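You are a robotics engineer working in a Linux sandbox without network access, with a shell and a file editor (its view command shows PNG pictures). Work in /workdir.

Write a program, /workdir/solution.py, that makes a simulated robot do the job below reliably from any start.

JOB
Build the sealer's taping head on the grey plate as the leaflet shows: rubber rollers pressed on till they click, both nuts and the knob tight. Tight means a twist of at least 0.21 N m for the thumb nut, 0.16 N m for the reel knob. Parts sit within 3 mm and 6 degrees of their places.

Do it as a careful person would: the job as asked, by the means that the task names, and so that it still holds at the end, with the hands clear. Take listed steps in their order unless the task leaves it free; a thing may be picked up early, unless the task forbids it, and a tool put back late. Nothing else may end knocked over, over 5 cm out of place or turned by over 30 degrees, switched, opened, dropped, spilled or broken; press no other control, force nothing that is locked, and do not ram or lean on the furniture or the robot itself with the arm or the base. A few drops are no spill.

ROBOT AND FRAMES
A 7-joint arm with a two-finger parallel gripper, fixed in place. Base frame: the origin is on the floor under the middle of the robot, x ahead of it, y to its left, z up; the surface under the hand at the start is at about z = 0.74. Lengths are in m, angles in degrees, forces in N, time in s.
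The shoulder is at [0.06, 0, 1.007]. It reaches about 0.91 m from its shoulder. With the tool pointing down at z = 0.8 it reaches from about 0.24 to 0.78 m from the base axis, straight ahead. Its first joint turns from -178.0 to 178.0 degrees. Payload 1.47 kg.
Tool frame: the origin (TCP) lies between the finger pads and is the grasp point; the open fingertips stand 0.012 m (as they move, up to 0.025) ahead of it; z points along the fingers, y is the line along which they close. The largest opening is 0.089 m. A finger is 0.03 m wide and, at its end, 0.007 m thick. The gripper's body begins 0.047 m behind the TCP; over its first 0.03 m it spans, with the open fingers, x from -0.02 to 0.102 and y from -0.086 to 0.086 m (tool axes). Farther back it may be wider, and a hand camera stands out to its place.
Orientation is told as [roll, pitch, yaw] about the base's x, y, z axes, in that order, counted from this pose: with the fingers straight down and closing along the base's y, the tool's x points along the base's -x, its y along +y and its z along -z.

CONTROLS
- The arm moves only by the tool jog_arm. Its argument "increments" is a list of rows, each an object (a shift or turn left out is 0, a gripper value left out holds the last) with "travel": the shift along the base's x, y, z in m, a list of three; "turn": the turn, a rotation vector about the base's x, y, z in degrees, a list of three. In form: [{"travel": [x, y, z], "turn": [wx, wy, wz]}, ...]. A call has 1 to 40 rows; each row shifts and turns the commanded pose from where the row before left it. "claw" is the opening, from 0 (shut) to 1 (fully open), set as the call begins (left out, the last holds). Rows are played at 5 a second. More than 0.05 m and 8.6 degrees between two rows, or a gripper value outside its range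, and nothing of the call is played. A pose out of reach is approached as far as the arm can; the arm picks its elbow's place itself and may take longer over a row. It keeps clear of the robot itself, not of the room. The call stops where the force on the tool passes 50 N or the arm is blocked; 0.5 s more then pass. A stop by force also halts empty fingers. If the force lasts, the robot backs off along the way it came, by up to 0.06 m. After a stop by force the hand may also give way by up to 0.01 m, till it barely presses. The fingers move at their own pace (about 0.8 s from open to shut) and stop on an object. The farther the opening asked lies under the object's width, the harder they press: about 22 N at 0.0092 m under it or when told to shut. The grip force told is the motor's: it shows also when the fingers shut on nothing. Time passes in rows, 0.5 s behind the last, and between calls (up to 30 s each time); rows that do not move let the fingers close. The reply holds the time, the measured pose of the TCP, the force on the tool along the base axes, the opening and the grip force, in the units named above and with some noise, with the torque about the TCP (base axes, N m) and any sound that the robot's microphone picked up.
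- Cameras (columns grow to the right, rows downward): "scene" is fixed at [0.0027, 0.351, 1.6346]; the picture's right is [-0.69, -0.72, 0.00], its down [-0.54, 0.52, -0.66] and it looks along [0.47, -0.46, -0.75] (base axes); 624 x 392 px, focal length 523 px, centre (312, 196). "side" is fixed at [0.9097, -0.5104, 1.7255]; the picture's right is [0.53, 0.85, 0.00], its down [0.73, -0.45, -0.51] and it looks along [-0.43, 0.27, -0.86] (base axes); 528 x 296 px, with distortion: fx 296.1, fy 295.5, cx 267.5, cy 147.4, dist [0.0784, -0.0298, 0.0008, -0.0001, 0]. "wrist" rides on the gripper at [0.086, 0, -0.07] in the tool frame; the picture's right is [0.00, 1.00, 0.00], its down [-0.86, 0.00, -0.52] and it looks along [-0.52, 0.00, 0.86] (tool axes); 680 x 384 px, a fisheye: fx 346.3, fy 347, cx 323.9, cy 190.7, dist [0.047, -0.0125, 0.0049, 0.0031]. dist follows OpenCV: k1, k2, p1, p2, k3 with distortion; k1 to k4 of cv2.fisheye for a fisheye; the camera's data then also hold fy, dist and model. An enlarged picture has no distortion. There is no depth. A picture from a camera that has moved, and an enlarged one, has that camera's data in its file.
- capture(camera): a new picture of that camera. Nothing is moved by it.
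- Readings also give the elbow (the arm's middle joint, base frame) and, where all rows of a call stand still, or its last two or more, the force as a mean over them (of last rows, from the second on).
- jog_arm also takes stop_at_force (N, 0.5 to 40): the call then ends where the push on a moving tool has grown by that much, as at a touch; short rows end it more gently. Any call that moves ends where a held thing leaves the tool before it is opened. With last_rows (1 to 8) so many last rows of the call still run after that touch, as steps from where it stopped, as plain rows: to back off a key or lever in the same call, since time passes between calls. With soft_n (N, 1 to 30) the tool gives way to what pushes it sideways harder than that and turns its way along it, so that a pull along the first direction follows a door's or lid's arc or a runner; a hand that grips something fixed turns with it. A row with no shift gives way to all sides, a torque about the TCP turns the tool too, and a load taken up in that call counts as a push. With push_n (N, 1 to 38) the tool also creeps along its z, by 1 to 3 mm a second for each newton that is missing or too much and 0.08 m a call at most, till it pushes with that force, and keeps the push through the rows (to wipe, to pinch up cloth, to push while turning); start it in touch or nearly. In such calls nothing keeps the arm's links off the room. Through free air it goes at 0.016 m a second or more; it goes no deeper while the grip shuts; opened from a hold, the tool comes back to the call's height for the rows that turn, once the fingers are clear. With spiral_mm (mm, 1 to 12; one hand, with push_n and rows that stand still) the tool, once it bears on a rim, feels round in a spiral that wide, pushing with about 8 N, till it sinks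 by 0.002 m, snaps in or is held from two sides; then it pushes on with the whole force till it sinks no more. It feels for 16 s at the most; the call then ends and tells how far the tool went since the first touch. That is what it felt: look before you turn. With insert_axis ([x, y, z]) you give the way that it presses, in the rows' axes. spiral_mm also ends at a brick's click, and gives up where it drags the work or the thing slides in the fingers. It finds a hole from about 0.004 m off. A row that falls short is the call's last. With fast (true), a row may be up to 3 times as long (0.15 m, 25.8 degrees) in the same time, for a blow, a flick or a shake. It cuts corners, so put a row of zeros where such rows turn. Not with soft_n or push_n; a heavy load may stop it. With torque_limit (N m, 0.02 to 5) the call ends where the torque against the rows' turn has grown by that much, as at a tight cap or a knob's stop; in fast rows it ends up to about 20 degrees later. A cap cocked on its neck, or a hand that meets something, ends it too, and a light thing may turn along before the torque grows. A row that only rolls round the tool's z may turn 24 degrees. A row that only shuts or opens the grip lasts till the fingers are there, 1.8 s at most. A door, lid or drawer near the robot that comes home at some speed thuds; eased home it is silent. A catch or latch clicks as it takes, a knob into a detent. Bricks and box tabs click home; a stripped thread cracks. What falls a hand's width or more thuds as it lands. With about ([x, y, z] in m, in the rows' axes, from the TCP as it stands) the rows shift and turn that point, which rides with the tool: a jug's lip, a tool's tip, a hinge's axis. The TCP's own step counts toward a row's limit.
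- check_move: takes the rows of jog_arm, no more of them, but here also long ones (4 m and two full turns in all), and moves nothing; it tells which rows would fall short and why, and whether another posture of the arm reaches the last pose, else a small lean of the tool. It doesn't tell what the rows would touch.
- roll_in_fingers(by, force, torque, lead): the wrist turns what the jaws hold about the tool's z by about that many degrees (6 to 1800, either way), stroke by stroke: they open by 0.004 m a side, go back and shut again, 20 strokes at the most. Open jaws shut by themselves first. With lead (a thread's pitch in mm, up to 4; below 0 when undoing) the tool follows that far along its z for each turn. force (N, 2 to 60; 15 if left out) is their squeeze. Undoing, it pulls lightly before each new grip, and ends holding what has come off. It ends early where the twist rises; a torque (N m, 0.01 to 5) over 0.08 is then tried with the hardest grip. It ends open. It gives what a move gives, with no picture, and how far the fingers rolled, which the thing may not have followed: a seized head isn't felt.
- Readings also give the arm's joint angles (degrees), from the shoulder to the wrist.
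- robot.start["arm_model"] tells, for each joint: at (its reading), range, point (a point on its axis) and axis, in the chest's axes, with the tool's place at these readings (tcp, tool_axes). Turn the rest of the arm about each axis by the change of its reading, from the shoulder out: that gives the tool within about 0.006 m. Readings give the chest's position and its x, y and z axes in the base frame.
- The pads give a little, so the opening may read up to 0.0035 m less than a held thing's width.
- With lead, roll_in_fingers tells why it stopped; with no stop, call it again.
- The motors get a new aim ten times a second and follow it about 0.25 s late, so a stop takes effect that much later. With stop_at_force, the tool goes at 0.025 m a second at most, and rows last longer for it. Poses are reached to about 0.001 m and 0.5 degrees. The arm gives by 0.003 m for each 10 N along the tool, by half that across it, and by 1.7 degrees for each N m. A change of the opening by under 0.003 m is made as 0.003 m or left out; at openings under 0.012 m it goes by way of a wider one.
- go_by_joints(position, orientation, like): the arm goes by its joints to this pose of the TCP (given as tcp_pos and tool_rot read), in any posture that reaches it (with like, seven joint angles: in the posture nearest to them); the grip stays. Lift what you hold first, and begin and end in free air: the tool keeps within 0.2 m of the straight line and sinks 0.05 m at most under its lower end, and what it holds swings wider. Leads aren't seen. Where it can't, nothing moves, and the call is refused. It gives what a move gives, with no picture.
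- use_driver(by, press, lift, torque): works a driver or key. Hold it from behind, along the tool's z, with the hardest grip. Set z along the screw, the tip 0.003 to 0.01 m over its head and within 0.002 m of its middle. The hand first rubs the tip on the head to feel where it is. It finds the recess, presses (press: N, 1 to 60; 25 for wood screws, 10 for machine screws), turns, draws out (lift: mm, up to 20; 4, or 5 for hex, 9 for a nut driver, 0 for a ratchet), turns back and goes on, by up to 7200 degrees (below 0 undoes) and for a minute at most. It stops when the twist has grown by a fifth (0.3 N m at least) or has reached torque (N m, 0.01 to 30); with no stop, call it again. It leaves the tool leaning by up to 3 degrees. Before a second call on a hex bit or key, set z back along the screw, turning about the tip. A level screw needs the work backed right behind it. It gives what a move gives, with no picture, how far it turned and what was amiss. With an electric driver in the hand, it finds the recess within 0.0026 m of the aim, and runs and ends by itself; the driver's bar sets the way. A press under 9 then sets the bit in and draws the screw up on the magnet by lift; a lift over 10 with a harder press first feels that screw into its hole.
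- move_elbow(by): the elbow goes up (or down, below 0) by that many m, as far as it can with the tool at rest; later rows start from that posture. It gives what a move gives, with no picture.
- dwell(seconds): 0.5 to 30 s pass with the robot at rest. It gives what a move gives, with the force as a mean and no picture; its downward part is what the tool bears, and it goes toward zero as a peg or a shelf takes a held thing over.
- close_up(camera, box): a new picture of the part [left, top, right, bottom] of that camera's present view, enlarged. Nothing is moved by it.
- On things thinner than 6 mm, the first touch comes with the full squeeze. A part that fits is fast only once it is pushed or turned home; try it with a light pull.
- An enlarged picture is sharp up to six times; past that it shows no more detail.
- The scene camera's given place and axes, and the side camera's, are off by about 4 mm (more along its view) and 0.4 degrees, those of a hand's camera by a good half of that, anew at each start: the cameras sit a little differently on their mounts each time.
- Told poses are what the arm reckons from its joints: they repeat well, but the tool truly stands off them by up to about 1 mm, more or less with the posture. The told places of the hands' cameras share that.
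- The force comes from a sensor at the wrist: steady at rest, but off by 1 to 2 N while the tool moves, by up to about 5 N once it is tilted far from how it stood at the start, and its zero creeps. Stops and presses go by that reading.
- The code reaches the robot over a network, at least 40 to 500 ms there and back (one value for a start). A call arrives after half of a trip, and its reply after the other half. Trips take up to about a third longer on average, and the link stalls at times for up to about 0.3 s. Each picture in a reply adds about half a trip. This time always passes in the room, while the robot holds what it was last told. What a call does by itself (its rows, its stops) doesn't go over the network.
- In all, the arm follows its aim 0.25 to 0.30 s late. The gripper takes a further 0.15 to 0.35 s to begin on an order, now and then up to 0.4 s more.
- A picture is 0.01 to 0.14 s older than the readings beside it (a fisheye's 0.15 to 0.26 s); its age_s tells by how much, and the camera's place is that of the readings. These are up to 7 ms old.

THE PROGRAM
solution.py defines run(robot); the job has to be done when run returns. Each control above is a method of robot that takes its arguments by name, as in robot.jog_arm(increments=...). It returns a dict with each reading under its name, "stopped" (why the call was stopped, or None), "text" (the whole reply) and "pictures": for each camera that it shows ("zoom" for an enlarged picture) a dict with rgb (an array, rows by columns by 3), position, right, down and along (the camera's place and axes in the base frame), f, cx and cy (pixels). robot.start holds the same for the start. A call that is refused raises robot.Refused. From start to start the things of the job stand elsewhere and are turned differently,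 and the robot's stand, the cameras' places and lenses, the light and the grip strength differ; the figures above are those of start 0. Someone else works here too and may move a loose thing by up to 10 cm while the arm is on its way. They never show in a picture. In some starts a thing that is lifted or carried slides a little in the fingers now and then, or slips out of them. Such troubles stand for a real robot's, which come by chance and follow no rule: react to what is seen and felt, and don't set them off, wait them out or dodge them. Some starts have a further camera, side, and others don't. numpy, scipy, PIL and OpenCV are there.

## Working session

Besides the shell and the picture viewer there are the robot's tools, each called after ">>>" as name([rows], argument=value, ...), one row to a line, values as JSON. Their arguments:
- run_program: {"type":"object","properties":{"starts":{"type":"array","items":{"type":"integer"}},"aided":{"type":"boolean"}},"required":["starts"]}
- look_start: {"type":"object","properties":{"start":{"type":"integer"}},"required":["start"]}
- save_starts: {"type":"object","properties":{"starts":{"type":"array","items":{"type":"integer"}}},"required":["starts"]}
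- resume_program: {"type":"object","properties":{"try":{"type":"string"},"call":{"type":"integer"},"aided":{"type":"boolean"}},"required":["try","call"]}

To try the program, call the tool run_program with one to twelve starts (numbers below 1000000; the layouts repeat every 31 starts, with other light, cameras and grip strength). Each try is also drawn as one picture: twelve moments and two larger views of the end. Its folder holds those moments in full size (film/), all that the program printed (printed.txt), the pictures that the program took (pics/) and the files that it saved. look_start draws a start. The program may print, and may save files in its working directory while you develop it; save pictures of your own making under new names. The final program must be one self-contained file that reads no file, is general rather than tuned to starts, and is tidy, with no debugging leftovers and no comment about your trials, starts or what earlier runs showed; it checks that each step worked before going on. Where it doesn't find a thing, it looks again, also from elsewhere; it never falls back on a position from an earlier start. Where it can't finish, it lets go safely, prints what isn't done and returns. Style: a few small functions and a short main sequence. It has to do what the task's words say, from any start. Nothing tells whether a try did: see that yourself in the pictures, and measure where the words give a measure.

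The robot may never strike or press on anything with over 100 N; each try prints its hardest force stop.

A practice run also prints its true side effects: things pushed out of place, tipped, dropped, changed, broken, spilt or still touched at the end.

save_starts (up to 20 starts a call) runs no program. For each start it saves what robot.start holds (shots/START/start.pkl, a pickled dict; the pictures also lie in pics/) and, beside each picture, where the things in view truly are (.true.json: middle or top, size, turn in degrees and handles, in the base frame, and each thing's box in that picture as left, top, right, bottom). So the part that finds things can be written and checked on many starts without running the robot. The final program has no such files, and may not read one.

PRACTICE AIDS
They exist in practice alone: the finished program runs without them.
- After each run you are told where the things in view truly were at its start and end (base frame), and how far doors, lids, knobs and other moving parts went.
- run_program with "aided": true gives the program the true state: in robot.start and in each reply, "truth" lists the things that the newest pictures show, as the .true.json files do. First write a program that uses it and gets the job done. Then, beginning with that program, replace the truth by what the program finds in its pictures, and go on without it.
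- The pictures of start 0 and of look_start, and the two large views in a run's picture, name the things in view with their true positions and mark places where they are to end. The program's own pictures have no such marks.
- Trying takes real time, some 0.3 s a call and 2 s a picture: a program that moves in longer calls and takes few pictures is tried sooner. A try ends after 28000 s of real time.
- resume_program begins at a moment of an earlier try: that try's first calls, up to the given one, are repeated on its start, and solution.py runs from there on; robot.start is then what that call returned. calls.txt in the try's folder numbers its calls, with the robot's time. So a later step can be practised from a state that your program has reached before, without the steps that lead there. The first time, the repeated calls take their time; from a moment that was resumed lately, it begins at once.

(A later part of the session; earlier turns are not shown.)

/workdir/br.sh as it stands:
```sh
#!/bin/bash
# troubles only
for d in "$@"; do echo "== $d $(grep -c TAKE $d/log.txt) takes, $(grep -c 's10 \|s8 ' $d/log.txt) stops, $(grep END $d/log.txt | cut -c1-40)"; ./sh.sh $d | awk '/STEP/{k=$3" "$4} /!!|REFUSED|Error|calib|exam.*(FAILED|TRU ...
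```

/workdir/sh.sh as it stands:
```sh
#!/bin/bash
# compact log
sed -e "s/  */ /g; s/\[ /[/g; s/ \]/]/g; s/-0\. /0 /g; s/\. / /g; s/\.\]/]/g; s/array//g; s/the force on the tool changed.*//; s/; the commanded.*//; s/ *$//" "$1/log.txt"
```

>>> run_program(starts=[143,155,157,158,159,160,161,162], aided=true)

```text
start 143: the program ran to its end; ended at 2451 s after 1127 calls; force stops 0; side effects: none; picture: runs/039_start143/film.png
truly, at the start (base frame, m): taping head plate middle [0.524, 0.209, 0.784], turned 144.0 degrees; long swing arm middle [0.214, 0.433, 0.77], turned 95.0 degrees; short swing arm middle [0.214, 0.612, 0.77], turned 69.0 degrees; knurled roller middle [0.068, 0.463, 0.767], turned 149.0 degrees; guide roller middle [0.433, 0.487, 0.775], turned -22.0 degrees; spacer tube middle [0.26, 0.221, 0.769], turned 38.0 degrees; spacer tube middle [0.497, 0.461, 0.769], turned -175.0 degrees; wiping brush middle [0.458, 0.536, 0.764], turned -70.0 degrees; cover plate middle [0.44, 0.084, 0.748], turned -46.0 degrees; reel hub middle [0.72, 0.024, 0.772], turned -53.0 degrees; parcel tape roll middle [0.929, -0.061, 0.764], turned -109.0 degrees; rubber roller middle [0.307, 0.331, 0.757], turned -26.0 degrees; rubber roller middle [0.597, 0.364, 0.757], turned 94.0 degrees; thumb nut middle [0.7, 0.232, 0.747], turned -127.0 degrees; thumb nut middle [0.917, 0.13, 0.747], turned 107.0 degrees; reel knob middle [0.723, -0.105, 0.75], turned 39.0 degrees
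truly, at the end (base frame, m): taping head plate middle [0.535, 0.21, 0.784], turned 145.0 degrees; long swing arm middle [0.635, 0.14, 0.782], turned 44.0 degrees; short swing arm middle [0.533, 0.201, 0.782], turned 67.0 degrees; knurled roller middle [0.574, 0.127, 0.779], turned 17.0 degrees; guide roller middle [0.547, 0.147, 0.779], turned -123.0 degrees; spacer tube middle [0.63, 0.088, 0.781], turned -43.0 degrees; spacer tube middle [0.491, 0.187, 0.781], turned 104.0 degrees; wiping brush middle [0.458, 0.536, 0.764], turned -70.0 degrees; cover plate middle [0.561, 0.138, 0.818], turned -35.0 degrees; reel hub middle [0.72, 0.024, 0.772], turned -53.0 degrees; parcel tape roll middle [0.929, -0.061, 0.764], turned -109.0 degrees; rubber roller middle [0.621, 0.341, 0.757], turned 102.0 degrees; rubber roller middle [0.596, 0.375, 0.757], turned 97.0 degrees; thumb nut middle [0.63, 0.088, 0.822], turned 148.0 degrees; thumb nut middle [0.491, 0.186, 0.822], turned -161.0 degrees; reel knob middle [0.723, -0.105, 0.75], turned 39.0 degrees
nut: the twist at the wrist rose to the torque asked for
nut: the twist at the wrist rose to the torque asked for
rubber roller: no click
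rubber roller: no click
rubber roller: no click
rubber roller: no click
rubber roller: no click
rubber roller: no click
rubber roller: no click
not done: red roller, black roller, brush, hub, tape, knob

start 155: the program ran to its end; ended at 1711 s after 647 calls; force stops 0; side effects: none; picture: runs/039_start155/film.png
truly, at the start (base frame, m): taping head plate middle [0.472, -0.201, 0.784], turned -84.0 degrees; long swing arm middle [0.645, 0.169, 0.77], turned 117.0 degrees; short swing arm middle [0.327, 0.064, 0.77], turned 162.0 degrees; knurled roller middle [0.387, -0.001, 0.767], turned 75.0 degrees; guide roller middle [0.673, 0.007, 0.767], turned 72.0 degrees; spacer tube middle [0.429, 0.073, 0.769], turned 41.0 degrees; spacer tube middle [0.652, -0.111, 0.769], turned 155.0 degrees; wiping brush middle [0.614, -0.204, 0.764], turned 73.0 degrees; cover plate middle [0.3, -0.297, 0.748], turned 98.0 degrees; reel hub middle [0.542, -0.453, 0.772], turned -61.0 degrees; parcel tape roll middle [0.43, -0.648, 0.764], turned -97.0 degrees; rubber roller middle [0.526, 0.266, 0.757], turned 131.0 degrees; rubber roller middle [0.322, -0.115, 0.757], turned -54.0 degrees; thumb nut middle [0.691, -0.5, 0.747], turned -18.0 degrees; thumb nut middle [0.357, -0.486, 0.747], turned -112.0 degrees; reel knob middle [0.416, -0.532, 0.75], turned 74.0 degrees
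truly, at the end (base frame, m): taping head plate middle [0.47, -0.201, 0.784], turned -85.0 degrees; long swing arm middle [0.459, -0.081, 0.782], turned 178.0 degrees; short swing arm middle [0.479, -0.196, 0.782], turned -161.0 degrees; knurled roller middle [0.508, -0.117, 0.779], turned -9.0 degrees; guide roller middle [0.511, -0.151, 0.779], turned -72.0 degrees; spacer tube middle [0.517, -0.218, 0.781], turned -58.0 degrees; spacer tube middle [0.501, -0.049, 0.781], turned 161.0 degrees; wiping brush middle [0.427, -0.141, 0.776], turned -84.0 degrees; cover plate middle [0.509, -0.133, 0.818], turned 96.0 degrees; reel hub middle [0.495, -0.303, 0.784], turned -85.0 degrees; parcel tape roll middle [0.495, -0.304, 0.779], turned -77.0 degrees; rubber roller middle [0.413, -0.079, 0.784], turned -12.0 degrees; rubber roller middle [0.444, -0.208, 0.784], turned 76.0 degrees; thumb nut middle [0.517, -0.218, 0.822], turned -132.0 degrees; thumb nut middle [0.501, -0.049, 0.822], turned -91.0 degrees; reel knob middle [0.495, -0.304, 0.827], turned 100.0 degrees
nut: the twist at the wrist rose to the torque asked for
nut: the twist at the wrist rose to the torque asked for
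rubber roller: no click
rubber roller: clicked
rubber roller: clicked
knob: the twist at the wrist rose to the torque asked for
the taping head is built

start 157: the program ran to its end; ended at 1854 s after 709 calls; force stops 0; side effects: none; picture: runs/039_start157/film.png
truly, at the start (base frame, m): taping head plate middle [0.535, -0.02, 0.784], turned -90.0 degrees; long swing arm middle [0.434, 0.292, 0.77], turned -174.0 degrees; short swing arm middle [0.368, 0.36, 0.77], turned -160.0 degrees; knurled roller middle [0.397, 0.183, 0.767], turned 128.0 degrees; guide roller middle [0.588, 0.307, 0.775], turned -123.0 degrees; spacer tube middle [0.479, 0.24, 0.769], turned 52.0 degrees; spacer tube middle [0.696, -0.001, 0.769], turned -150.0 degrees; wiping brush middle [0.474, 0.181, 0.764], turned -80.0 degrees; cover plate middle [0.379, -0.055, 0.748], turned 114.0 degrees; reel hub middle [0.661, -0.272, 0.772], turned -67.0 degrees; parcel tape roll middle [0.671, -0.469, 0.764], turned -109.0 degrees; rubber roller middle [0.527, 0.451, 0.757], turned -161.0 degrees; rubber roller middle [0.7, 0.137, 0.757], turned 38.0 degrees; thumb nut middle [0.483, -0.233, 0.747], turned -31.0 degrees; thumb nut middle [0.394, -0.332, 0.747], turned -8.0 degrees; reel knob middle [0.503, -0.326, 0.75], turned -49.0 degrees
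truly, at the end (base frame, m): taping head plate middle [0.533, -0.02, 0.784], turned -90.0 degrees; long swing arm middle [0.534, 0.101, 0.782], turned 171.0 degrees; short swing arm middle [0.543, -0.016, 0.782], turned -168.0 degrees; knurled roller middle [0.579, 0.059, 0.779], turned -173.0 degrees; guide roller middle [0.578, 0.026, 0.779], turned -5.0 degrees; spacer tube middle [0.578, -0.042, 0.781], turned -83.0 degrees; spacer tube middle [0.579, 0.127, 0.781], turned -136.0 degrees; wiping brush middle [0.496, 0.044, 0.776], turned -90.0 degrees; cover plate middle [0.579, 0.043, 0.818], turned -90.0 degrees; reel hub middle [0.548, -0.125, 0.784], turned -91.0 degrees; parcel tape roll middle [0.548, -0.126, 0.779], turned -111.0 degrees; rubber roller middle [0.488, 0.109, 0.784], turned -45.0 degrees; rubber roller middle [0.507, -0.024, 0.784], turned -123.0 degrees; thumb nut middle [0.579, 0.128, 0.822], turned 10.0 degrees; thumb nut middle [0.578, -0.042, 0.822], turned 28.0 degrees; reel knob middle [0.548, -0.125, 0.827], turned -30.0 degrees
nut: it turns too hard, or the strokes slip, at about 0.30 N m
nut: it turns too hard, or the strokes slip, at about 0.30 N m
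rubber roller: no click
rubber roller: clicked
rubber roller: no click
rubber roller: clicked
knob: the twist at the wrist rose to the torque asked for
the taping head is built

start 158: the program ran to its end; ended at 1746 s after 591 calls; force stops 0; side effects: none; picture: runs/039_start158/film.png
truly, at the start (base frame, m): taping head plate middle [0.488, -0.238, 0.784], turned -94.0 degrees; long swing arm middle [0.472, 0.309, 0.77], turned 37.0 degrees; short swing arm middle [0.295, 0.127, 0.77], turned -108.0 degrees; knurled roller middle [0.379, 0.019, 0.767], turned -10.0 degrees; guide roller middle [0.58, 0.042, 0.775], turned 117.0 degrees; spacer tube middle [0.442, 0.032, 0.769], turned 78.0 degrees; spacer tube middle [0.536, 0.236, 0.769], turned 174.0 degrees; wiping brush middle [0.631, -0.044, 0.764], turned 60.0 degrees; cover plate middle [0.325, -0.131, 0.748], turned -98.0 degrees; reel hub middle [0.485, -0.492, 0.772], turned 168.0 degrees; parcel tape roll middle [0.539, -0.69, 0.764], turned -24.0 degrees; rubber roller middle [0.365, 0.087, 0.757], turned 122.0 degrees; rubber roller middle [0.653, -0.148, 0.757], turned 27.0 degrees; thumb nut middle [0.412, -0.694, 0.747], turned 32.0 degrees; thumb nut middle [0.332, -0.454, 0.747], turned 6.0 degrees; reel knob middle [0.35, -0.579, 0.75], turned -125.0 degrees
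truly, at the end (base frame, m): taping head plate middle [0.485, -0.238, 0.784], turned -94.0 degrees; long swing arm middle [0.494, -0.117, 0.782], turned 168.0 degrees; short swing arm middle [0.495, -0.235, 0.782], turned -171.0 degrees; knurled roller middle [0.535, -0.162, 0.779], turned -104.0 degrees; guide roller middle [0.533, -0.195, 0.779], turned -36.0 degrees; spacer tube middle [0.54, -0.094, 0.781], turned 29.0 degrees; spacer tube middle [0.529, -0.263, 0.781], turned 80.0 degrees; wiping brush middle [0.452, -0.172, 0.776], turned -94.0 degrees; cover plate middle [0.535, -0.179, 0.818], turned -94.0 degrees; reel hub middle [0.493, -0.344, 0.784], turned 175.0 degrees; parcel tape roll middle [0.493, -0.345, 0.779], turned 16.0 degrees; rubber roller middle [0.449, -0.108, 0.784], turned 168.0 degrees; rubber roller middle [0.458, -0.24, 0.784], turned 152.0 degrees; thumb nut middle [0.529, -0.263, 0.822], turned 40.0 degrees; thumb nut middle [0.54, -0.093, 0.822], turned 18.0 degrees; reel knob middle [0.493, -0.344, 0.827], turned -93.0 degrees
nut: the twist at the wrist rose to the torque asked for
nut: the twist at the wrist rose to the torque asked for
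rubber roller: clicked
rubber roller: clicked
knob: the twist at the wrist rose to the torque asked for
the taping head is built

start 159: the program ran to its end; ended at 1843 s after 729 calls; force stops 0; side effects: none; picture: runs/039_start159/film.png
truly, at the start (base frame, m): taping head plate middle [0.493, -0.208, 0.784], turned -94.0 degrees; long swing arm middle [0.432, 0.256, 0.77], turned 52.0 degrees; short swing arm middle [0.322, -0.146, 0.77], turned 138.0 degrees; knurled roller middle [0.614, -0.138, 0.767], turned -123.0 degrees; guide roller middle [0.643, 0.028, 0.767], turned -44.0 degrees; spacer tube middle [0.533, 0.264, 0.769], turned 134.0 degrees; spacer tube middle [0.438, 0.009, 0.769], turned -178.0 degrees; wiping brush middle [0.707, 0.132, 0.764], turned 23.0 degrees; cover plate middle [0.31, -0.311, 0.748], turned -81.0 degrees; reel hub middle [0.482, -0.457, 0.772], turned 56.0 degrees; parcel tape roll middle [0.587, -0.611, 0.764], turned 113.0 degrees; rubber roller middle [0.364, 0.048, 0.757], turned 67.0 degrees; rubber roller middle [0.41, 0.145, 0.757], turned -34.0 degrees; thumb nut middle [0.359, -0.507, 0.747], turned 153.0 degrees; thumb nut middle [0.362, -0.6, 0.747], turned -64.0 degrees; reel knob middle [0.468, -0.628, 0.75], turned 127.0 degrees
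truly, at the end (base frame, m): taping head plate middle [0.492, -0.208, 0.784], turned -94.0 degrees; long swing arm middle [0.501, -0.088, 0.782], turned 167.0 degrees; short swing arm middle [0.502, -0.205, 0.782], turned -171.0 degrees; knurled roller middle [0.543, -0.131, 0.779], turned 158.0 degrees; guide roller middle [0.54, -0.165, 0.779], turned -138.0 degrees; spacer tube middle [0.535, -0.233, 0.781], turned 25.0 degrees; spacer tube middle [0.547, -0.064, 0.781], turned 43.0 degrees; wiping brush middle [0.459, -0.142, 0.776], turned -94.0 degrees; cover plate middle [0.541, -0.149, 0.818], turned -94.0 degrees; reel hub middle [0.499, -0.315, 0.784], turned 86.0 degrees; parcel tape roll middle [0.5, -0.315, 0.779], turned 95.0 degrees; rubber roller middle [0.456, -0.078, 0.784], turned -93.0 degrees; rubber roller middle [0.465, -0.211, 0.784], turned -37.0 degrees; thumb nut middle [0.547, -0.064, 0.822], turned 160.0 degrees; thumb nut middle [0.535, -0.233, 0.822], turned -57.0 degrees; reel knob middle [0.5, -0.314, 0.827], turned 156.0 degrees
nut: it turns too hard, or the strokes slip, at about 0.30 N m
nut: the twist at the wrist rose to the torque asked for
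rubber roller: no click
rubber roller: clicked
rubber roller: clicked
knob: the twist at the wrist rose to the torque asked for
the taping head is built

start 160: the program ran to its end; ended at 2855 s after 1165 calls; force stops 0; side effects: none; picture: runs/039_start160/film.png
truly, at the start (base frame, m): taping head plate middle [0.555, 0.32, 0.784], turned -44.0 degrees; long swing arm middle [0.292, 0.406, 0.77], turned -32.0 degrees; short swing arm middle [0.179, 0.39, 0.77], turned -24.0 degrees; knurled roller middle [0.569, 0.483, 0.767], turned -178.0 degrees; guide roller middle [0.199, 0.615, 0.767], turned 14.0 degrees; spacer tube middle [0.608, 0.457, 0.769], turned 145.0 degrees; spacer tube middle [0.34, 0.337, 0.769], turned 26.0 degrees; wiping brush middle [0.282, 0.325, 0.764], turned -52.0 degrees; cover plate middle [0.462, 0.166, 0.748], turned -9.0 degrees; reel hub middle [0.727, 0.108, 0.772], turned -173.0 degrees; parcel tape roll middle [0.928, 0.115, 0.764], turned -55.0 degrees; rubber roller middle [0.209, 0.504, 0.757], turned 103.0 degrees; rubber roller middle [0.361, 0.63, 0.765], turned -80.0 degrees; thumb nut middle [0.813, -0.025, 0.747], turned 80.0 degrees; thumb nut middle [0.621, -0.041, 0.747], turned 58.0 degrees; reel knob middle [0.89, -0.047, 0.75], turned -147.0 degrees
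truly, at the end (base frame, m): taping head plate middle [0.555, 0.319, 0.784], turned -44.0 degrees; long swing arm middle [0.467, 0.403, 0.782], turned -143.0 degrees; short swing arm middle [0.559, 0.329, 0.782], turned -120.0 degrees; knurled roller middle [0.528, 0.408, 0.779], turned 153.0 degrees; guide roller middle [0.552, 0.384, 0.779], turned -89.0 degrees; spacer tube middle [0.479, 0.454, 0.781], turned 176.0 degrees; spacer tube middle [0.602, 0.337, 0.781], turned -33.0 degrees; wiping brush middle [0.482, 0.337, 0.776], turned -44.0 degrees; cover plate middle [0.54, 0.396, 0.818], turned -44.0 degrees; reel hub middle [0.641, 0.257, 0.784], turned -133.0 degrees; parcel tape roll middle [0.641, 0.257, 0.779], turned -108.0 degrees; rubber roller middle [0.43, 0.376, 0.784], turned -167.0 degrees; rubber roller middle [0.54, 0.297, 0.784], turned -7.0 degrees; thumb nut middle [0.602, 0.337, 0.822], turned 82.0 degrees; thumb nut middle [0.479, 0.454, 0.822], turned 18.0 degrees; reel knob middle [0.641, 0.258, 0.827], turned -113.0 degrees
nut: it turns too hard, or the strokes slip, at about 0.27 N m
nut: it turns too hard, or the strokes slip, at about 0.29 N m
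rubber roller: no click
rubber roller: no click
rubber roller: clicked
rubber roller: no click
rubber roller: clicked
knob: the twist at the wrist rose to the torque asked for
the taping head is built

start 161: the program ran to its end; ended at 1554 s after 594 calls; force stops 0; side effects: none; picture: runs/039_start161/film.png
truly, at the start (base frame, m): taping head plate middle [0.431, -0.21, 0.784], turned -91.0 degrees; long swing arm middle [0.296, 0.092, 0.77], turned -58.0 degrees; short swing arm middle [0.282, 0.3, 0.77], turned 44.0 degrees; knurled roller middle [0.582, -0.01, 0.767], turned -130.0 degrees; guide roller middle [0.409, 0.265, 0.767], turned -67.0 degrees; spacer tube middle [0.371, 0.043, 0.769], turned 104.0 degrees; spacer tube middle [0.573, -0.245, 0.769], turned -145.0 degrees; wiping brush middle [0.275, -0.049, 0.764], turned 17.0 degrees; cover plate middle [0.297, -0.21, 0.748], turned -85.0 degrees; reel hub middle [0.451, -0.474, 0.772], turned -130.0 degrees; parcel tape roll middle [0.423, -0.648, 0.764], turned -113.0 degrees; rubber roller middle [0.503, 0.132, 0.765], turned -70.0 degrees; rubber roller middle [0.607, 0.091, 0.757], turned 123.0 degrees; thumb nut middle [0.552, -0.321, 0.747], turned -153.0 degrees; thumb nut middle [0.298, -0.515, 0.747], turned 98.0 degrees; reel knob middle [0.275, -0.402, 0.75], turned -41.0 degrees
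truly, at the end (base frame, m): taping head plate middle [0.431, -0.209, 0.784], turned -90.0 degrees; long swing arm middle [0.433, -0.088, 0.782], turned 171.0 degrees; short swing arm middle [0.441, -0.206, 0.782], turned -167.0 degrees; knurled roller middle [0.477, -0.13, 0.779], turned 170.0 degrees; guide roller middle [0.477, -0.163, 0.779], turned -127.0 degrees; spacer tube middle [0.477, -0.232, 0.781], turned -31.0 degrees; spacer tube middle [0.478, -0.061, 0.781], turned -160.0 degrees; wiping brush middle [0.395, -0.144, 0.776], turned -90.0 degrees; cover plate middle [0.477, -0.147, 0.818], turned -91.0 degrees; reel hub middle [0.445, -0.314, 0.784], turned -91.0 degrees; parcel tape roll middle [0.445, -0.315, 0.779], turned -21.0 degrees; rubber roller middle [0.387, -0.081, 0.784], turned -23.0 degrees; rubber roller middle [0.405, -0.214, 0.784], turned 176.0 degrees; thumb nut middle [0.478, -0.062, 0.822], turned -120.0 degrees; thumb nut middle [0.476, -0.232, 0.822], turned 107.0 degrees; reel knob middle [0.445, -0.314, 0.827], turned -20.0 degrees
nut: it turns too hard, or the strokes slip, at about 0.27 N m
nut: it turns too hard, or the strokes slip, at about 0.27 N m
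rubber roller: clicked
rubber roller: clicked
knob: the twist at the wrist rose to the torque asked for
the taping head is built

start 162: the program ran to its end; ended at 1797 s after 732 calls; force stops 0; side effects: none; picture: runs/039_start162/film.png
truly, at the start (base frame, m): taping head plate middle [0.445, 0.257, 0.784], turned -44.0 degrees; long swing arm middle [0.092, 0.646, 0.77], turned -135.0 degrees; short swing arm middle [0.267, 0.393, 0.77], turned -121.0 degrees; knurled roller middle [0.165, 0.4, 0.767], turned 105.0 degrees; guide roller middle [0.203, 0.483, 0.767], turned 92.0 degrees; spacer tube middle [0.111, 0.417, 0.769], turned 81.0 degrees; spacer tube middle [0.283, 0.706, 0.769], turned 133.0 degrees; wiping brush middle [0.355, 0.678, 0.764], turned -73.0 degrees; cover plate middle [0.373, 0.117, 0.748], turned -33.0 degrees; reel hub middle [0.725, 0.157, 0.772], turned -116.0 degrees; parcel tape roll middle [0.845, 0.002, 0.764], turned -137.0 degrees; rubber roller middle [0.453, 0.443, 0.757], turned -30.0 degrees; rubber roller middle [0.554, 0.352, 0.757], turned 50.0 degrees; thumb nut middle [0.634, 0.268, 0.747], turned 35.0 degrees; thumb nut middle [0.768, -0.112, 0.747], turned 71.0 degrees; reel knob middle [0.682, 0.004, 0.75], turned -148.0 degrees
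truly, at the end (base frame, m): taping head plate middle [0.444, 0.256, 0.784], turned -44.0 degrees; long swing arm middle [0.357, 0.34, 0.782], turned -143.0 degrees; short swing arm middle [0.448, 0.265, 0.782], turned -121.0 degrees; knurled roller middle [0.419, 0.344, 0.779], turned 30.0 degrees; guide roller middle [0.442, 0.32, 0.779], turned -88.0 degrees; spacer tube middle [0.37, 0.391, 0.781], turned 142.0 degrees; spacer tube middle [0.491, 0.272, 0.781], turned 14.0 degrees; wiping brush middle [0.372, 0.273, 0.776], turned -44.0 degrees; cover plate middle [0.431, 0.332, 0.818], turned -44.0 degrees; reel hub middle [0.53, 0.193, 0.784], turned -135.0 degrees; parcel tape roll middle [0.53, 0.194, 0.779], turned -178.0 degrees; rubber roller middle [0.321, 0.312, 0.784], turned -49.0 degrees; rubber roller middle [0.429, 0.233, 0.784], turned 123.0 degrees; thumb nut middle [0.369, 0.391, 0.822], turned 62.0 degrees; thumb nut middle [0.491, 0.273, 0.822], turned 54.0 degrees; reel knob middle [0.53, 0.193, 0.827], turned -128.0 degrees
nut: the twist at the wrist rose to the torque asked for
nut: the twist at the wrist rose to the torque asked for
rubber roller: no click
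rubber roller: clicked
rubber roller: no click
rubber roller: clicked
knob: the twist at the wrist rose to the torque asked for
the taping head is built
```

```bash
cd /workdir && ./br.sh runs/039_* | cut -c1-170; ./sh.sh runs/039_start143 | grep -n "STEP red" | head -1; ./sh.sh runs/039_start143 | awk '/STEP red/{p=1} p' | head -75 | cut -c1-170
```

```text
== runs/039_start143 31 takes, 7 stops, 1127 END wall 3460
 46 calib [-0.6 -1.6 0 0.1 0.4 -0.2] mount [0.8 -0.7 -2.6 -0.2 -0.2 0.1] 0.45>0.45 <>
 143 TAKE spacer [493.2 440.7 768.9] tilt 0/0 >0/0 awk16 [45 38 0 91 0 51 -30] <spacer clock>
 148 conf spacer [0 0 0] [0 0 -0] 0.00 multi 0.06 TRUE [3.8 20.3 0.1] tilt 0/0 <spacer clock>
 166 !! the spacer is not where it was <spacer clock>
 259 !! nut: the twist at the wrist rose to the torque asked for <nut clock>
 316 !! nut: the twist at the wrist rose to the torque asked for <nut clock>
 379 !! the arm fell short <red roller>
 433 !! rubber roller: no click <red roller>
 435 seat red roller -7.2 1.00 TRUE [-0.3 1.4 -7] tilt 0/0 <red roller>
 435 TAKE red roller [634.3 193.6 776.8] tilt 60/180 >30/90 awk34 [38 58 0 69 -53 88 133] <red roller>
 543 !! rubber roller: no click <red roller>
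 545 seat red roller None 0.05 TRUE [13.4 143.5 -27] tilt 90/0 <red roller>
 563 !! the red roller is not on its pin <red roller>
 665 !! rubber roller: no click <red roller>
 667 seat red roller None 0.06 TRUE [26 15.1 -15] tilt 90/0 <red roller>
 685 !! the red roller is not on its pin <red roller>
 714 conf red roller [-1.1 -1.2 0] [0 0 -0.5] 0.92 TRUE [1.2 3.1 0] tilt 90/90 <red roller>
 787 !! rubber roller: no click <red roller>
 789 seat red roller -7.1 1.00 TRUE [0.6 0.8 -7] tilt 180/0 <red roller>
 789 TAKE red roller [641.4 188.2 776.9] tilt 60/180 >30/90 awk34 [38 59 0 68 -53 88 132] <red roller>
 899 !! rubber roller: no click <red roller>
 901 seat red roller -6.8 1.00 TRUE [1 1.1 -7] tilt 0/0 <red roller>
 901 TAKE red roller [638 190.9 777.2] tilt 60/180 >30/90 awk34 [38 59 0 68 -53 88 133] <red roller>
1010 !! rubber roller: no click <red roller>
1012 seat red roller None 0.08 TRUE [39.7 135 -27] tilt 90/0 <red roller>
1030 !! the red roller is not on its pin <red roller>
1106 !! rubber roller: no click <red roller>
1108 seat red roller None 0.07 TRUE [-7.4 143 -27] tilt 90/0 <red roller>
1126 !! the red roller is not on its pin <red roller>
1127 !! not done: red roller, black roller, brush, hub, tape, knob <red roller>
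== runs/039_start155 23 takes, 12 stops,  647 END wall 2616
 58 calib [-4.7 0.7 0 -0.2 -0.2 0.4] mount [-2.1 -3.4 -1.5 0 0.1 -0.3] 0.56>0.56 <>
 241 !! nut: the twist at the wrist rose to the torque asked for <nut clock>
 251 conf nut [0 0 0] [0 0 0] 0.00 multi 0.04 flip 0.00 TRUE [79.3 15.9 -0.3] tilt 0/0 <nut clock>
 270 !! the nut is not where it was <nut clock>
 271 TAKE nut [773.5 -482.7 748.6] tilt 60/0 >60/0 awk28 [-40 85 0 31 75 35 -94] <nut clock>
 321 !! nut: the twist at the wrist rose to the torque asked for <nut clock>
 382 !! rubber roller: no click <red roller>
 462 !! rubber roller: clicked <red roller>
 521 !! rubber roller: clicked <black roller>
 643 !! knob: the twist at the wrist rose to the torque asked for <knob clock>
 647 !! the taping head is built <knob clock>
== runs/039_start157 25 takes, 10 stops,  709 END wall 2870
 58 calib [0.6 -0.7 0 -0.6 -0.4 0.3] mount [-2.1 -1.7 -3.9 -0.3 0.2 -0.2] 0.57>0.60 <>
 254 !! nut: it turns too hard, or the strokes slip, at about 0.30 N m <nut clock>
 264 conf nut [0 0 0] [0 0 -0] 0.00 multi 0.06 flip 0.02 TRUE [-58.2 -30.7 -0.3] tilt 0/0 <nut clock>
 286 !! the nut is not where it was <nut clock>
 309 !! nut: it turns too hard, or the strokes slip, at about 0.30 N m <nut clock>
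 380 !! rubber roller: no click <red roller>
 455 !! rubber roller: clicked <red roller>
 514 !! rubber roller: no click <black roller>
 595 !! rubber roller: clicked <black roller>
 705 !! knob: the twist at the wrist rose to the torque asked for <knob clock>
 709 !! the taping head is built <knob clock>
== runs/039_start158 21 takes, 12 stops,  591 END wall 2692
 58 calib [2.8 -1.7 0 -0.4 -0.1 -0.2] mount [-1.8 3 5.8 0.3 0.2 0.1] 0.52>0.51 <>
 222 seat cover 6.1 0.95 TRUE [0 -0.3 5] tilt 0/0 <cover clock>
 269 !! nut: the twist at the wrist rose to the torque asked for <nut clock>
 323 !! nut: the twist at the wrist rose to the torque asked for <nut clock>
 382 !! rubber roller: clicked <red roller>
 462 !! rubber roller: clicked <black roller>
 587 !! knob: the twist at the wrist rose to the torque asked for <knob clock>
 591 !! the taping head is built <knob clock>
== runs/039_start159 25 takes, 10 stops,  729 END wall 2958
 58 calib [1.1 3 0 -0.5 -0.6 -0] mount [1.1 -0.6 -4.4 0 0.3 0.1] 0.45>0.48 <>
 241 !! the nut sits askew in the fingers <nut clock>
 281 !! nut: it turns too hard, or the strokes slip, at about 0.30 N m <nut clock>
 308 !! nut: the twist at the wrist rose to the torque asked for <nut clock>
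 368 !! rubber roller: no click <red roller>
 446 !! rubber roller: clicked <red roller>
 472 !! the part has slipped out of the fingers <black roller>
 494 TAKE black roller [537.1 -289.9 769] tilt 30/90 >60/0 awk34 [-38 58 0 59 13 90 24] <black roller>
 546 !! rubber roller: clicked <black roller>
 606 !! the part has slipped out of the fingers <tape clock>
 725 !! knob: the twist at the wrist rose to the torque asked for <knob clock>
 729 !! the taping head is built <knob clock>
== runs/039_start160 40 takes, 5 stops, 1165 END wall 4071
 46 calib [3.2 2.5 0 -0.4 0.5 0.2] mount [2.7 0.8 3.7 -0.1 0.2 -0.1] 0.55>0.56 <>
 58 !! the part has slipped out of the fingers <long arm>
 80 exam long arm ok [255.3 405.2 759.1] [1.2 0.1 -5.6] [4.1 -2.7 0.1] best 0.81 last 0.79 TRUE [-0.4 -1.3 1.5] tilt 84/87 <long arm>
 80 TAKE long arm [256.5 405.3 753.5] tilt 13/93 >13/88 awk18 [68 20 0 125 4 48 -0] <long arm>
 84 conf long arm [0 0 0] [0 0 0] 0.50 multi 0.50 TRUE [-0.4 -1.3 1.5] tilt 84/87 <long arm>
 106 exam long arm FAILED [266.3 417.3 756] [0 0 0] [0 0 0] best 0.45 last 0.39 TRUE [-16.1 -25.5 -15.7] tilt 84/0 <long arm>
 112 exam long arm FAILED [280 410.7 756] [0 0 0] [0 0 0] best 0.43 last 0.26 TRUE [-29.8 -18.9 -15.6] tilt 84/0 <long arm>
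 118 exam long arm FAILED [279.8 410.8 756] [0 0 0] [0 0 -0] best 0.41 last 0.34 TRUE [-14 -26.6 -15.7] tilt 84/0 <long arm>
 118 !! the long arm is not where it was <long arm>
 155 exam long arm ok [256.4 405.7 755.8] [0 -0.4 -0.2] [1.7 6.5 0.6] best 0.85 last 0.85 TRUE [-0.2 -1.2 -0.1] tilt 84/87 <long arm>
 155 TAKE long arm [256.4 405.2 755.6] tilt 12/93 >13/88 awk18 [67 19 0 126 7 47 -3] <long arm>
 159 conf long arm [0 0 0] [0 0 0] 0.35 multi 0.35 TRUE [-0.2 -1.2 -0.1] tilt 84/87 <long arm>
 181 exam long arm ok [256.9 403.4 755.2] [-0.5 1.9 -1.7] [12 2.2 0.9] best 0.81 last 0.78 TRUE [-0.3 -1.3 1.8] tilt 84/87 <long arm>
 181 !! the long arm is not where it was <long arm>
 186 conf brush [0 0 0] [0 0 0] 0.13 multi 0.39 TRUE [-14.4 -11.4 0.1] tilt 14/0 <long arm>
 211 !! the brush is not where it was <long arm>
 457 conf nut [0 0 0] [0 0 0] 0.00 multi 0.09 flip 0.00 TRUE [68.4 -62.6 -0.3] tilt 0/0 <nut clock>
 476 !! the nut is not where it was <nut clock>
 489 !! the part has slipped out of the fingers <nut clock>
 557 !! nut: it turns too hard, or the strokes slip, at about 0.27 N m <nut clock>
 603 !! nut: it turns too hard, or the strokes slip, at about 0.29 N m <nut clock>
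 664 !! rubber roller: no click <red roller>
 714 !! the part has slipped out of the fingers <red roller>
 788 !! rubber roller: no click <red roller>
 875 !! rubber roller: clicked <red roller>
 935 !! rubber roller: no click <black roller>
1018 !! rubber roller: clicked <black roller>
1161 !! knob: the twist at the wrist rose to the torque asked for <knob clock>
1165 !! the taping head is built <knob clock>
== runs/039_start161 20 takes, 13 stops,  594 END wall 2581
 58 calib [-1 0.3 0 0.3 -0.4 0.1] mount [-1.2 -2.5 3.3 -0.3 0 0.1] 0.48>0.49 <>
 265 !! nut: it turns too hard, or the strokes slip, at about 0.27 N m <nut clock>
 291 !! nut: it turns too hard, or the strokes slip, at about 0.27 N m <nut clock>
 351 !! rubber roller: clicked <red roller>
 414 !! rubber roller: clicked <black roller>
 431 !! the part has slipped out of the fingers <brush clock>
 504 !! the part has slipped out of the fingers <hub clock>
 590 !! knob: the twist at the wrist rose to the torque asked for <knob clock>
 594 !! the taping head is built <knob clock>
== runs/039_start162 27 takes, 8 stops,  732 END wall 2896
 46 calib [1.8 1.6 0 -0.4 0 -0.3] mount [2.5 2.9 -3.9 0.1 0 0.1] 0.47>0.47 <>
 254 !! nut: the twist at the wrist rose to the torque asked for <nut clock>
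 309 !! nut: the twist at the wrist rose to the torque asked for <nut clock>
 318 TAKE red roller [453.5 441 756.9] tilt 42/90 >60/0 awk34 [61 67 0 48 -27 98 11] <red roller>
 369 !! rubber roller: no click <red roller>
 445 !! rubber roller: clicked <red roller>
 507 !! rubber roller: no click <black roller>
 584 !! rubber roller: clicked <black roller>
 728 !! knob: the twist at the wrist rose to the torque asked for <knob clock>
 732 !! the taping head is built <knob clock>
109: 319 STEP red roller clock 1000 wall 1790 cpu 205
 319 STEP red roller clock 1000 wall 1790 cpu 205
 325 exam red roller ok [306.1 330.3 758] [0.6 0.3 -1.1] [-1.2 1 -3] best 0.83 last 0.62
 325 TAKE red roller [306.7 330.6 756.9] tilt 30/90 >60/0 [54 33 0 106 -2 72 -3]
 329 conf red roller [0.4 -0.4 0] [0 0 2.6] 1.00
 332 conf red roller [-0.2 -1.2 0] [0 0 0.8] 0.87
 335 jog_ shut F [0.5 0.4 0] z 30.4 w 33.9 g 28
 347 load red roller [0.1 0.6 0 0.1 -1 0.4] 0.84 0.85
 349 jog_ s4 F [1.7 -1.7 -0.7] z 40.9 w 33.9 g 28 row 10:
 351 STEP red roller clock 1063 wall 1856 cpu 214
 351 TAKE red roller [605 -25 765.1] tilt 0/0 >0/0 [-3 28 0 110 0 42 -3]
 356 conf red roller [0.1 -0.5 0] [0 0 -0] 0.98
 359 conf red roller [-0.1 0.2 0] [0 0 -0] 0.97
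 362 jog_ shut F [0.2 0.1 0.3] z 49.8 w 33.9 g 28
 368 load red roller [0.3 0.5 -0.1 0.1 -0.1 -0] 0.93 0.94
 368 fit take_aim long arm [0 0.8 0 0 0 0.1] 0.96
 376 jog_ s36 F [-14.4 -5.1 31.2] z 93.4 w 14.4 g 2 snap
 379 !! trouble: the arm fell short
 382 STEP red roller clock 1118 wall 1921 cpu 217
 382 TAKE red roller [654.8 168.6 785.5] tilt 0/0 >0/0 [16 39 0 89 0 53 1]
 386 conf red roller [-0.4 0.4 -0] [-0.1 0 1.1] 0.98
 389 conf red roller [0.8 0.1 -0] [0 0 0.7] 0.95
 392 jog_ shut F [0.5 0.4 0.3] z 70.5 w 33.9 g 28
 395 jog_ F [0.8 0.1 -0.4] z 150.4 w 33.9 g 28 pop
 397 load red roller [-5.2 0.6 1.5 0 12.6 0] 0.26 0.88
 397 fit take_aim long arm [-0.2 -1.3 0 0 0 -0.7] 0.16 TRUE [13.1 5.3 0.6] tilt 0/0
 418 locate plate [(0.75, ([503.8, 227.4, 749.6]), 0), (0.64, ([477.1, 246.5, 749.6]), 0), (0.62, ([520.8, 228.8, 749.6]), 0)] TRUE [31.1 -19.9 -0.9] tilt 0/0
 424 load red roller [0 0 0 0 0 0] 0.86 0.87
 424 fit take_aim long arm [0.2 -0.4 0 0 0 1] 0.13 TRUE [33.1 -21.1 0.6] tilt 0/0
 433 !! rubber roller: no click
 435 seat red roller -7.2 1.00 TRUE [-0.3 1.4 -7] tilt 0/0
 435 STEP red roller clock 1204 wall 2031 cpu 229
 435 TAKE red roller [634.3 193.6 776.8] tilt 60/180 >30/90 awk34 [38 58 0 69 -53 88 133]
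 440 conf red roller [-0.7 1.3 -0] [0 -0.1 0.1] 0.99
 443 conf red roller [-0.2 -0.2 -0] [0.1 0 -0.8] 0.97
 446 jog_ shut F [2.2 0.6 0.6] z 61.4 w 33.9 g 28
 460 load red roller [-0.1 0.7 -0.1 0.1 -0.1 0.5] 0.84 0.88
 462 jog_ s4 F [0.7 0.3 1.2] z 28.8 w 33.9 g 28 row 9:
 464 STEP red roller clock 1261 wall 2096 cpu 236
 464 TAKE red roller [140 485 756.9] tilt 55/90 >35/0 [71 40 0 153 -17 -67 -4]
 469 conf red roller [-1.2 -1.3 -0] [0.1 0 0] 0.90
 472 conf red roller [0.8 -0.3 0] [0 0 -0] 0.89
 475 jog_ shut F [0 0.7 0.1] z 28.4 w 33.6 g 28
 488 load red roller [0.6 0.9 -1.8 -0.1 3.1 -0.4] 0.65 0.82 TRUE [-1.1 -3.3 -1.7] tilt 179/3
 490 jog_ s4 F [1.3 0.4 0.5] z 49.2 w 33.6 g 28 row 8:
 492 STEP red roller clock 1310 wall 2149 cpu 241
 492 TAKE red roller [140 485 765.1] tilt 0/0 >0/0 [81 20 0 123 0 37 6]
 496 conf red roller [-0.7 -5.8 0] [0 0 -0] 1.00
 499 conf red roller [-0.1 0.2 0] [0 0 -0] 1.00
 502 jog_ shut F [0.1 0.4 0.3] z 49.9 w 33.9 g 28
 509 load red roller [0.1 0.5 -0.1 0.1 -0.1 -0] 0.92 0.93
 509 fit take_aim long arm [0.3 0.1 0 0 0 0.5] 0.07 TRUE [33.2 -21.3 0.6] tilt 0/0
 529 locate plate [(0.76, ([498.2, 231.3, 749.6]), 0), (0.7, ([476.5, 246.7, 749.6]), 0), (0.63, ([521 , 226.5, 749.6]), 0)] TRUE [36.7 -23.8 -0.9] tilt 0/0
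 535 load red roller [0 0 -0.1 0 -0.1 -0] 0.91 0.90
 535 fit take_aim long arm [0.2 -0.4 0 0 0 0.5] 0.04 TRUE [38.5 -24.7 0.6] tilt 0/0
 537 jog_ s10 F [0.6 0.2 -0.3] z 83.3 w 33.9 g 28 row 12:
 543 !! rubber roller: no click
 545 seat red roller None 0.05 TRUE [13.4 143.5 -27] tilt 90/0
 545 LOSE red roller
 557 locate red roller [(2.02, ([641.2, 338.3, 757.3]), 89), (1.24, ([655.7, 332.9, 757.4]), 83), (1.05, ([652.6, 348.2, 757.2]), 87)]
 563 exam red roller ok [641.2 338.3 757.3] [1.1 1.4 -0.3] [0.1 -0.7 -0.3] best 0.82 last 0.82
 563 !! trouble: the red roller is not on its pin
 564 STEP red roller clock 1439 wall 2297 cpu 264
 564 TAKE red roller [642.4 339.7 757] tilt 0/90 >0/90 [30 57 0 63 0 60 -160]
 568 conf red roller [-0.3 0.9 0] [0 0 0.3] 0.95
 571 conf red roller [0 0.2 0] [0 0 0.1] 0.99
 574 jog_ shut F [0.2 0.1 0.3] z 29.8 w 33.3 g 28
 582 load red roller [0.1 0.5 0 0 0.2 0.2] 1.00 1.00
 584 jog_ s4 F [0.9 -0.1 0.6] z 30.2 w 33.3 g 28 row 9:
 586 STEP red roller clock 1482 wall 2342 cpu 270
 586 TAKE red roller [260 350 756.9] tilt 33/90 >60/0 [66 32 0 107 -10 73 16]
 590 conf red roller [0.8 0.6 0] [0 0 -0] 1.00
 593 conf red roller [-1.2 -1.3 0] [0 0 -0.4] 0.96
 596 jog_ shut F [1.4 0.4 0.5] z 35.4 w 33.6 g 28
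 611 load red roller [0.4 0.6 -0.1 0.1 -0.8 0.3] 0.85 0.80
 613 jog_ s4 F [2.5 -1 0.1] z 41.7 w 33.6 g 27 row 10:
```

```bash
cd /workdir && grep -h "s36" runs/039_*/log.txt | sed 's/  */ /g' | cut -c1-100; echo; grep -h "take_aim" runs/03[3-9]_*/log.txt | sed 's/.*take_aim \([a-z]*\).*\] \([01]\.[0-9][0-9]\).*/\1 \2/' | grep -v "\[" | sort -k1,1 -k2,2n | awk '{n[$1]++; if(n[$1]<=12) s[$1]=s[$1]" "$2} END{for(k in s) print k,n[k],s[k]}'; grep -h "locate plate" runs/03[3-9]_*/log.txt | awk '$1>100' | sed 's/  */ /g' | cut -c1-190
```

```text
 376 jog_ s36 F [-14.4 -5.1 31.2] z 93.4 w 14.4 g 2 snap 
 381 jog_ s36 F [-1.4 0.7 1.8] z 94.8 w 13.6 g 0 row 22: 
 461 jog_ s36 F [-1.4 0. 1.2] z 95.4 w 13.6 g 0 row 21: snap 
 520 jog_ s36 F [-1.2 -0.4 2.1] z 95.4 w 13.9 g 1 row 23: snap 
 379 jog_ s36 F [-1.2 -0.5 1.9] z 94.1 w 13.6 g 0 row 24: 
 454 jog_ s36 F [ 0. -0.4 0.7] z 94.5 w 13.6 g 0 row 24: snap 
 513 jog_ s36 F [ 0. -0.2 0.9] z 94.2 w 13.9 g 0 row 24: 
 594 jog_ s36 F [-0.6 0.4 2.1] z 94.4 w 13.6 g 0 row 23: snap 
 381 jog_ s36 F [-1.9 0.3 2.7] z 94.7 w 13.6 g 0 row 22: snap 
 461 jog_ s36 F [-1.3 0.5 2.3] z 94.5 w 13.6 g 0 row 24: snap 
 367 jog_ s36 F [-0.2 0. 1.4] z 94.1 w 13.6 g 0 row 23: 
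 445 jog_ s36 F [-0.3 0. 1.7] z 94.7 w 13.6 g 0 row 22: snap 
 545 jog_ s36 F [-0.6 0.2 0.9] z 94.7 w 14.1 g 0 row 23: snap 
 663 jog_ s36 F [-2.2 -2.8 3.8] z 93.8 w 13.7 g 0 row 25: 
 787 jog_ s36 F [-2.2 -1.8 3.9] z 93.9 w 13.7 g 0 row 24: 
 874 jog_ s36 F [-2.4 -2.7 4.2] z 94.3 w 13.7 g 0 row 24: snap 
 934 jog_ s36 F [-2.2 -1.4 4. ] z 93.8 w 13.7 g 0 row 25: 
1017 jog_ s36 F [-2.6 -1.8 3.7] z 94.1 w 13.7 g 0 row 24: snap 
 350 jog_ s36 F [-0.4 -0.2 1.7] z 94.5 w 14.1 g 0 row 21: snap 
 413 jog_ s36 F [-0.2 -0.5 1.6] z 94.6 w 14.1 g 0 row 23: snap 
 368 jog_ s36 F [-1.3 0.1 2.1] z 93.9 w 13.6 g 0 row 23: 
 444 jog_ s36 F [-0.8 0.1 2.1] z 94.2 w 13.6 g 0 row 22: snap 
 506 jog_ s36 F [-0.7 0. 3. ] z 93.8 w 13.6 g 0 row 23: 
 583 jog_ s36 F [-1.1 -0.4 2.7] z 94.0 w 14.1 g 0 row 23: snap 

plate 342  0.31 0.31 0.32 0.33 0.33 0.35 0.35 0.36 0.36 0.38 0.39 0.39
short 29  0.89 0.90 0.90 0.90 0.92 0.92 0.92 0.93 0.93 0.93 0.94 0.94
long 51  0.00 0.00 0.01 0.01 0.04 0.06 0.07 0.07 0.08 0.08 0.09 0.09
1260 locate plate [(1.58, array([ 493.3, -199.8, 749.6]), 0), (1.18, array([ 494.7, -229.2, 749.6]), 0), (1.13, array([ 495.5, -246. , 749.6]), 0)] 
 514 locate plate [(1.44, array([443.9, 258.8, 749.6]), 0), (1.1, array([465.8, 237.4, 749.6]), 0), (1.03, array([478.6, 224.9, 749.6]), 0)] 
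 546 locate plate [(1.48, array([443.6, 259.3, 749.6]), 0), (1.12, array([465.6, 237.8, 749.6]), 0), (1.02, array([478.7, 224.9, 749.6]), 0)] 
 578 locate plate [(1.44, array([442.9, 259.4, 749.6]), 0), (1.06, array([466.3, 236.5, 749.6]), 0), (1.04, array([431.6, 264.5, 749.6]), 0)] 
 610 locate plate [(1.47, array([443.2, 259.6, 749.6]), 0), (1.12, array([466.3, 237.1, 749.6]), 0), (1.02, array([475.9, 227.7, 749.6]), 0)] 
 642 locate plate [(1.51, array([443.2, 259.9, 749.6]), 0), (1.12, array([466.2, 237.4, 749.6]), 0), (1.01, array([478.7, 225.2, 749.6]), 0)] 
 476 locate plate [(1.49, array([537.2, 157.3, 749.6]), 0), (1.15, array([522.4, 180.1, 749.6]), 0), (1.08, array([506.2, 191.5, 749.6]), 0)] 
 445 locate plate [(1.56, array([521.4, 205.3, 749.6]), 0), (1.1, array([498.7, 221.6, 749.6]), 0), (1.01, array([509.4, 213.9, 749.6]), 0)] 
 418 locate plate [(0.75, array([503.8, 227.4, 749.6]), 0), (0.64, array([477.1, 246.5, 749.6]), 0), (0.62, array([520.8, 228.8, 749.6]), 0)] TRUE [ 31.1 -19.9 -0.9] tilt 0/0
 529 locate plate [(0.76, array([498.2, 231.3, 749.6]), 0), (0.7, array([476.5, 246.7, 749.6]), 0), (0.63, array([521. , 226.5, 749.6]), 0)] TRUE [ 36.7 -23.8 -0.9] tilt 0/0
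 652 locate plate [(0.77, array([497.6, 231.6, 749.6]), 0), (0.7, array([476.4, 246.8, 749.6]), 0), (0.63, array([521.1, 226.7, 749.6]), 0)] TRUE [ 37.3 -24.1 -0.9] tilt 0/0
 772 locate plate [(0.84, array([510.9, 222.2, 749.6]), 0), (0.77, array([529.4, 204.4, 749.6]), 0), (0.73, array([498. , 231.4, 749.6]), 0)] TRUE [ 23.9 -14.6 -0.9] tilt 0/0
 884 locate plate [(0.82, array([507.6, 224.8, 749.6]), 0), (0.72, array([476.9, 246.7, 749.6]), 0), (0.71, array([494.5, 234.2, 749.6]), 0)] TRUE [ 27.3 -17.3 -0.9] tilt 0/0
 996 locate plate [(0.7, array([494.9, 233.8, 749.6]), 0), (0.69, array([476.9, 246.7, 749.6]), 0), (0.61, array([511.2, 229. , 749.6]), 0)] TRUE [ 40. -26.3 -0.9] tilt 0/0
1093 locate plate [(0.71, array([497.9, 231.8, 749.6]), 0), (0.68, array([476.1, 247.4, 749.6]), 0), (0.66, array([520.1, 226. , 749.6]), 0)] TRUE [ 37. -24.4 -0.9] tilt 0/0
```

```bash
cd /workdir && ./sh.sh runs/039_start160 | awk '$1>=57 && $1<=330' | grep -v "jog_ shut" | cut -c1-175 | head -90
```

```text
 58 jog_ F [-0.3 0.2 -0.2] z 172.4 w 0.0 g 23 row 5: the held thing left the tool
 58 !! trouble: the part has slipped out of the fingers
 59 LOSE long arm
 74 locate long arm [(1.91, ([255.3, 405.2, 759.1]), 88), (1.07, ([271.3, 410.9, 756]), 0), (1.01, ([283.9, 412.1, 756]), 0)] TRUE [0.8 -1.2 -5.1] tilt 84/88
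 80 exam long arm ok [255.3 405.2 759.1] [1.2 0.1 -5.6] [4.1 -2.7 0.1] best 0.81 last 0.79 TRUE [-0.4 -1.3 1.5] tilt 84/87
 80 STEP long arm clock 164 wall 643 cpu 157
 80 TAKE long arm [256.5 405.3 753.5] tilt 13/93 >13/88 awk18 [68 20 0 125 4 48 -0]
 84 conf long arm [0 0 0] [0 0 0] 0.50 multi 0.50 TRUE [-0.4 -1.3 1.5] tilt 84/87
 84 LOSE long arm
 100 locate long arm [(1.43, ([253.2, 403 , 760.4]), 84), (1.33, ([266.3, 417.3, 756]), 0), (1.23, ([280 , 410.7, 756]), 0)] TRUE [3.2 1 -4.6] tilt 84/84
 106 exam long arm FAILED [266.3 417.3 756] [0 0 0] [0 0 0] best 0.45 last 0.39 TRUE [-16.1 -25.5 -15.7] tilt 84/0
 112 exam long arm FAILED [280 410.7 756] [0 0 0] [0 0 0] best 0.43 last 0.26 TRUE [-29.8 -18.9 -15.6] tilt 84/0
 118 exam long arm FAILED [279.8 410.8 756] [0 0 0] [0 0 -0] best 0.41 last 0.34 TRUE [-14 -26.6 -15.7] tilt 84/0
 118 !! trouble: the long arm is not where it was
 119 STEP long arm clock 274 wall 768 cpu 199
 149 locate long arm [(2.01, ([256.4, 405.7, 755.8]), 85), (1.04, ([262.1, 414.8, 756]), 0), (1.01, ([286.5, 409.8, 756]), 0)]
 155 exam long arm ok [256.4 405.7 755.8] [0 -0.4 -0.2] [1.7 6.5 0.6] best 0.85 last 0.85 TRUE [-0.2 -1.2 -0.1] tilt 84/87
 155 STEP long arm clock 331 wall 849 cpu 223
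 155 TAKE long arm [256.4 405.2 755.6] tilt 12/93 >13/88 awk18 [67 19 0 126 7 47 -3]
 159 conf long arm [0 0 0] [0 0 0] 0.35 multi 0.35 TRUE [-0.2 -1.2 -0.1] tilt 84/87
 159 LOSE long arm
 175 locate long arm [(1.47, ([256.9, 403.4, 755.2]), 84), (1.38, ([266.6, 416.3, 756]), 0), (1.17, ([278.8, 410.8, 756]), 0)] TRUE [-0.5 0.5 -3.4] tilt 84/84
 181 exam long arm ok [256.9 403.4 755.2] [-0.5 1.9 -1.7] [12 2.2 0.9] best 0.81 last 0.78 TRUE [-0.3 -1.3 1.8] tilt 84/87
 181 !! trouble: the long arm is not where it was
 182 STEP long arm clock 405 wall 924 cpu 248
 182 TAKE brush [283.1 325 764.2] tilt 0/0 >0/0 [55 6 0 143 0 30 16]
 186 conf brush [0 0 0] [0 0 0] 0.13 multi 0.39 TRUE [-14.4 -11.4 0.1] tilt 14/0
 186 LOSE brush
 205 locate brush [(1.64, ([265.3, 306 , 764.2]), 0), (1.16, ([275.9, 320.1, 764.2]), 0), (1.11, ([273.4, 317.2, 757.4]), 89)] TRUE [3.3 7.8 0] tilt 14/0
 211 exam brush ok [265.3 306 764.2] [4.2 6.5 -0.2] [11.1 -8.5 -0.5] best 0.93 last 0.93
 211 !! trouble: the brush is not where it was
 212 STEP long arm clock 473 wall 1003 cpu 273
 212 TAKE short arm [173 392.7 757.1] tilt 0/0 >0/0 [78 7 0 140 0 33 -4]
 216 conf short arm [-0.1 -0.5 -0] [0 0 0] 0.94
 219 conf short arm [-0.1 0.2 0] [0 0 0.1] 0.94
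 231 load short arm [-1 0.1 0.1 0.3 2.8 0.6] 0.86 0.87
 233 jog_ s4 F [-0.8 -0.4 -0.2] z 59.0 w 17.9 g 28 row 10:
 235 STEP long arm clock 533 wall 1075 cpu 290
 235 TAKE long arm [256.4 405.3 753.5] tilt 48/93 >45/0 [72 32 0 164 4 -65 5]
 241 conf long arm [-2.5 -8 -0] [0 0 -2.8] 0.42 multi 0.91
 244 conf long arm [-0.4 -0.4 -0] [0 0 0.6] 0.79
 261 load long arm [0.1 -0.1 2.9 -1.5 -4.2 -2.2] 0.50 0.73
 263 jog_ s4 F [-0.6 -0.9 -0.1] z 57.3 w 17.9 g 28 row 9:
 265 STEP long arm clock 587 wall 1136 cpu 294
 265 TAKE long arm [128.7 592.3 756] tilt 0/0 >0/0 [85 30 0 106 0 44 -95]
 269 conf long arm [0.8 -1.2 -0] [0 0 1.8] 0.95
 272 conf long arm [-0.2 0 -0] [0 0 -0] 0.98
 284 load long arm [-0.2 0 0.1 0 0 -0.1] 0.90 0.91
 284 fit take_aim plate [-0.1 -0.1 0 0 0 0] 0.73
 289 seat long arm 0.3 0.95
 289 STEP short arm clock 629 wall 1185 cpu 297
 289 TAKE short arm [695.3 -35.4 757.1] tilt 0/0 >0/0 [-1 46 0 78 0 56 14]
 294 conf short arm [-0.2 0.2 0] [0 0 -0.1] 0.97
 297 conf short arm [0.1 0.2 -0] [0.1 0 -0.1] 0.96
 305 load short arm [0.1 0.1 0 0.1 0 -0.1] 0.89 0.89
 305 fit take_aim plate [-0.2 -0.3 0 0 0 0] 0.80
 310 seat short arm 0.4 0.96
 310 STEP knurled roller clock 669 wall 1229 cpu 299
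 310 TAKE knurled roller [569.2 482.5 767.6] tilt 0/0 >0/0 [43 60 0 53 0 67 58]
 315 conf knurled roller [-0.3 -0.8 0] [0 0 -0] 0.88
 318 conf knurled roller [-0.2 0.1 0] [0 0 0] 0.91
 327 load knurled roller [-0.1 0 0 0.1 0.1 -0] 0.82 0.79
 327 fit take_aim plate [-0.2 0.5 0 0 0 -0] 0.87
```

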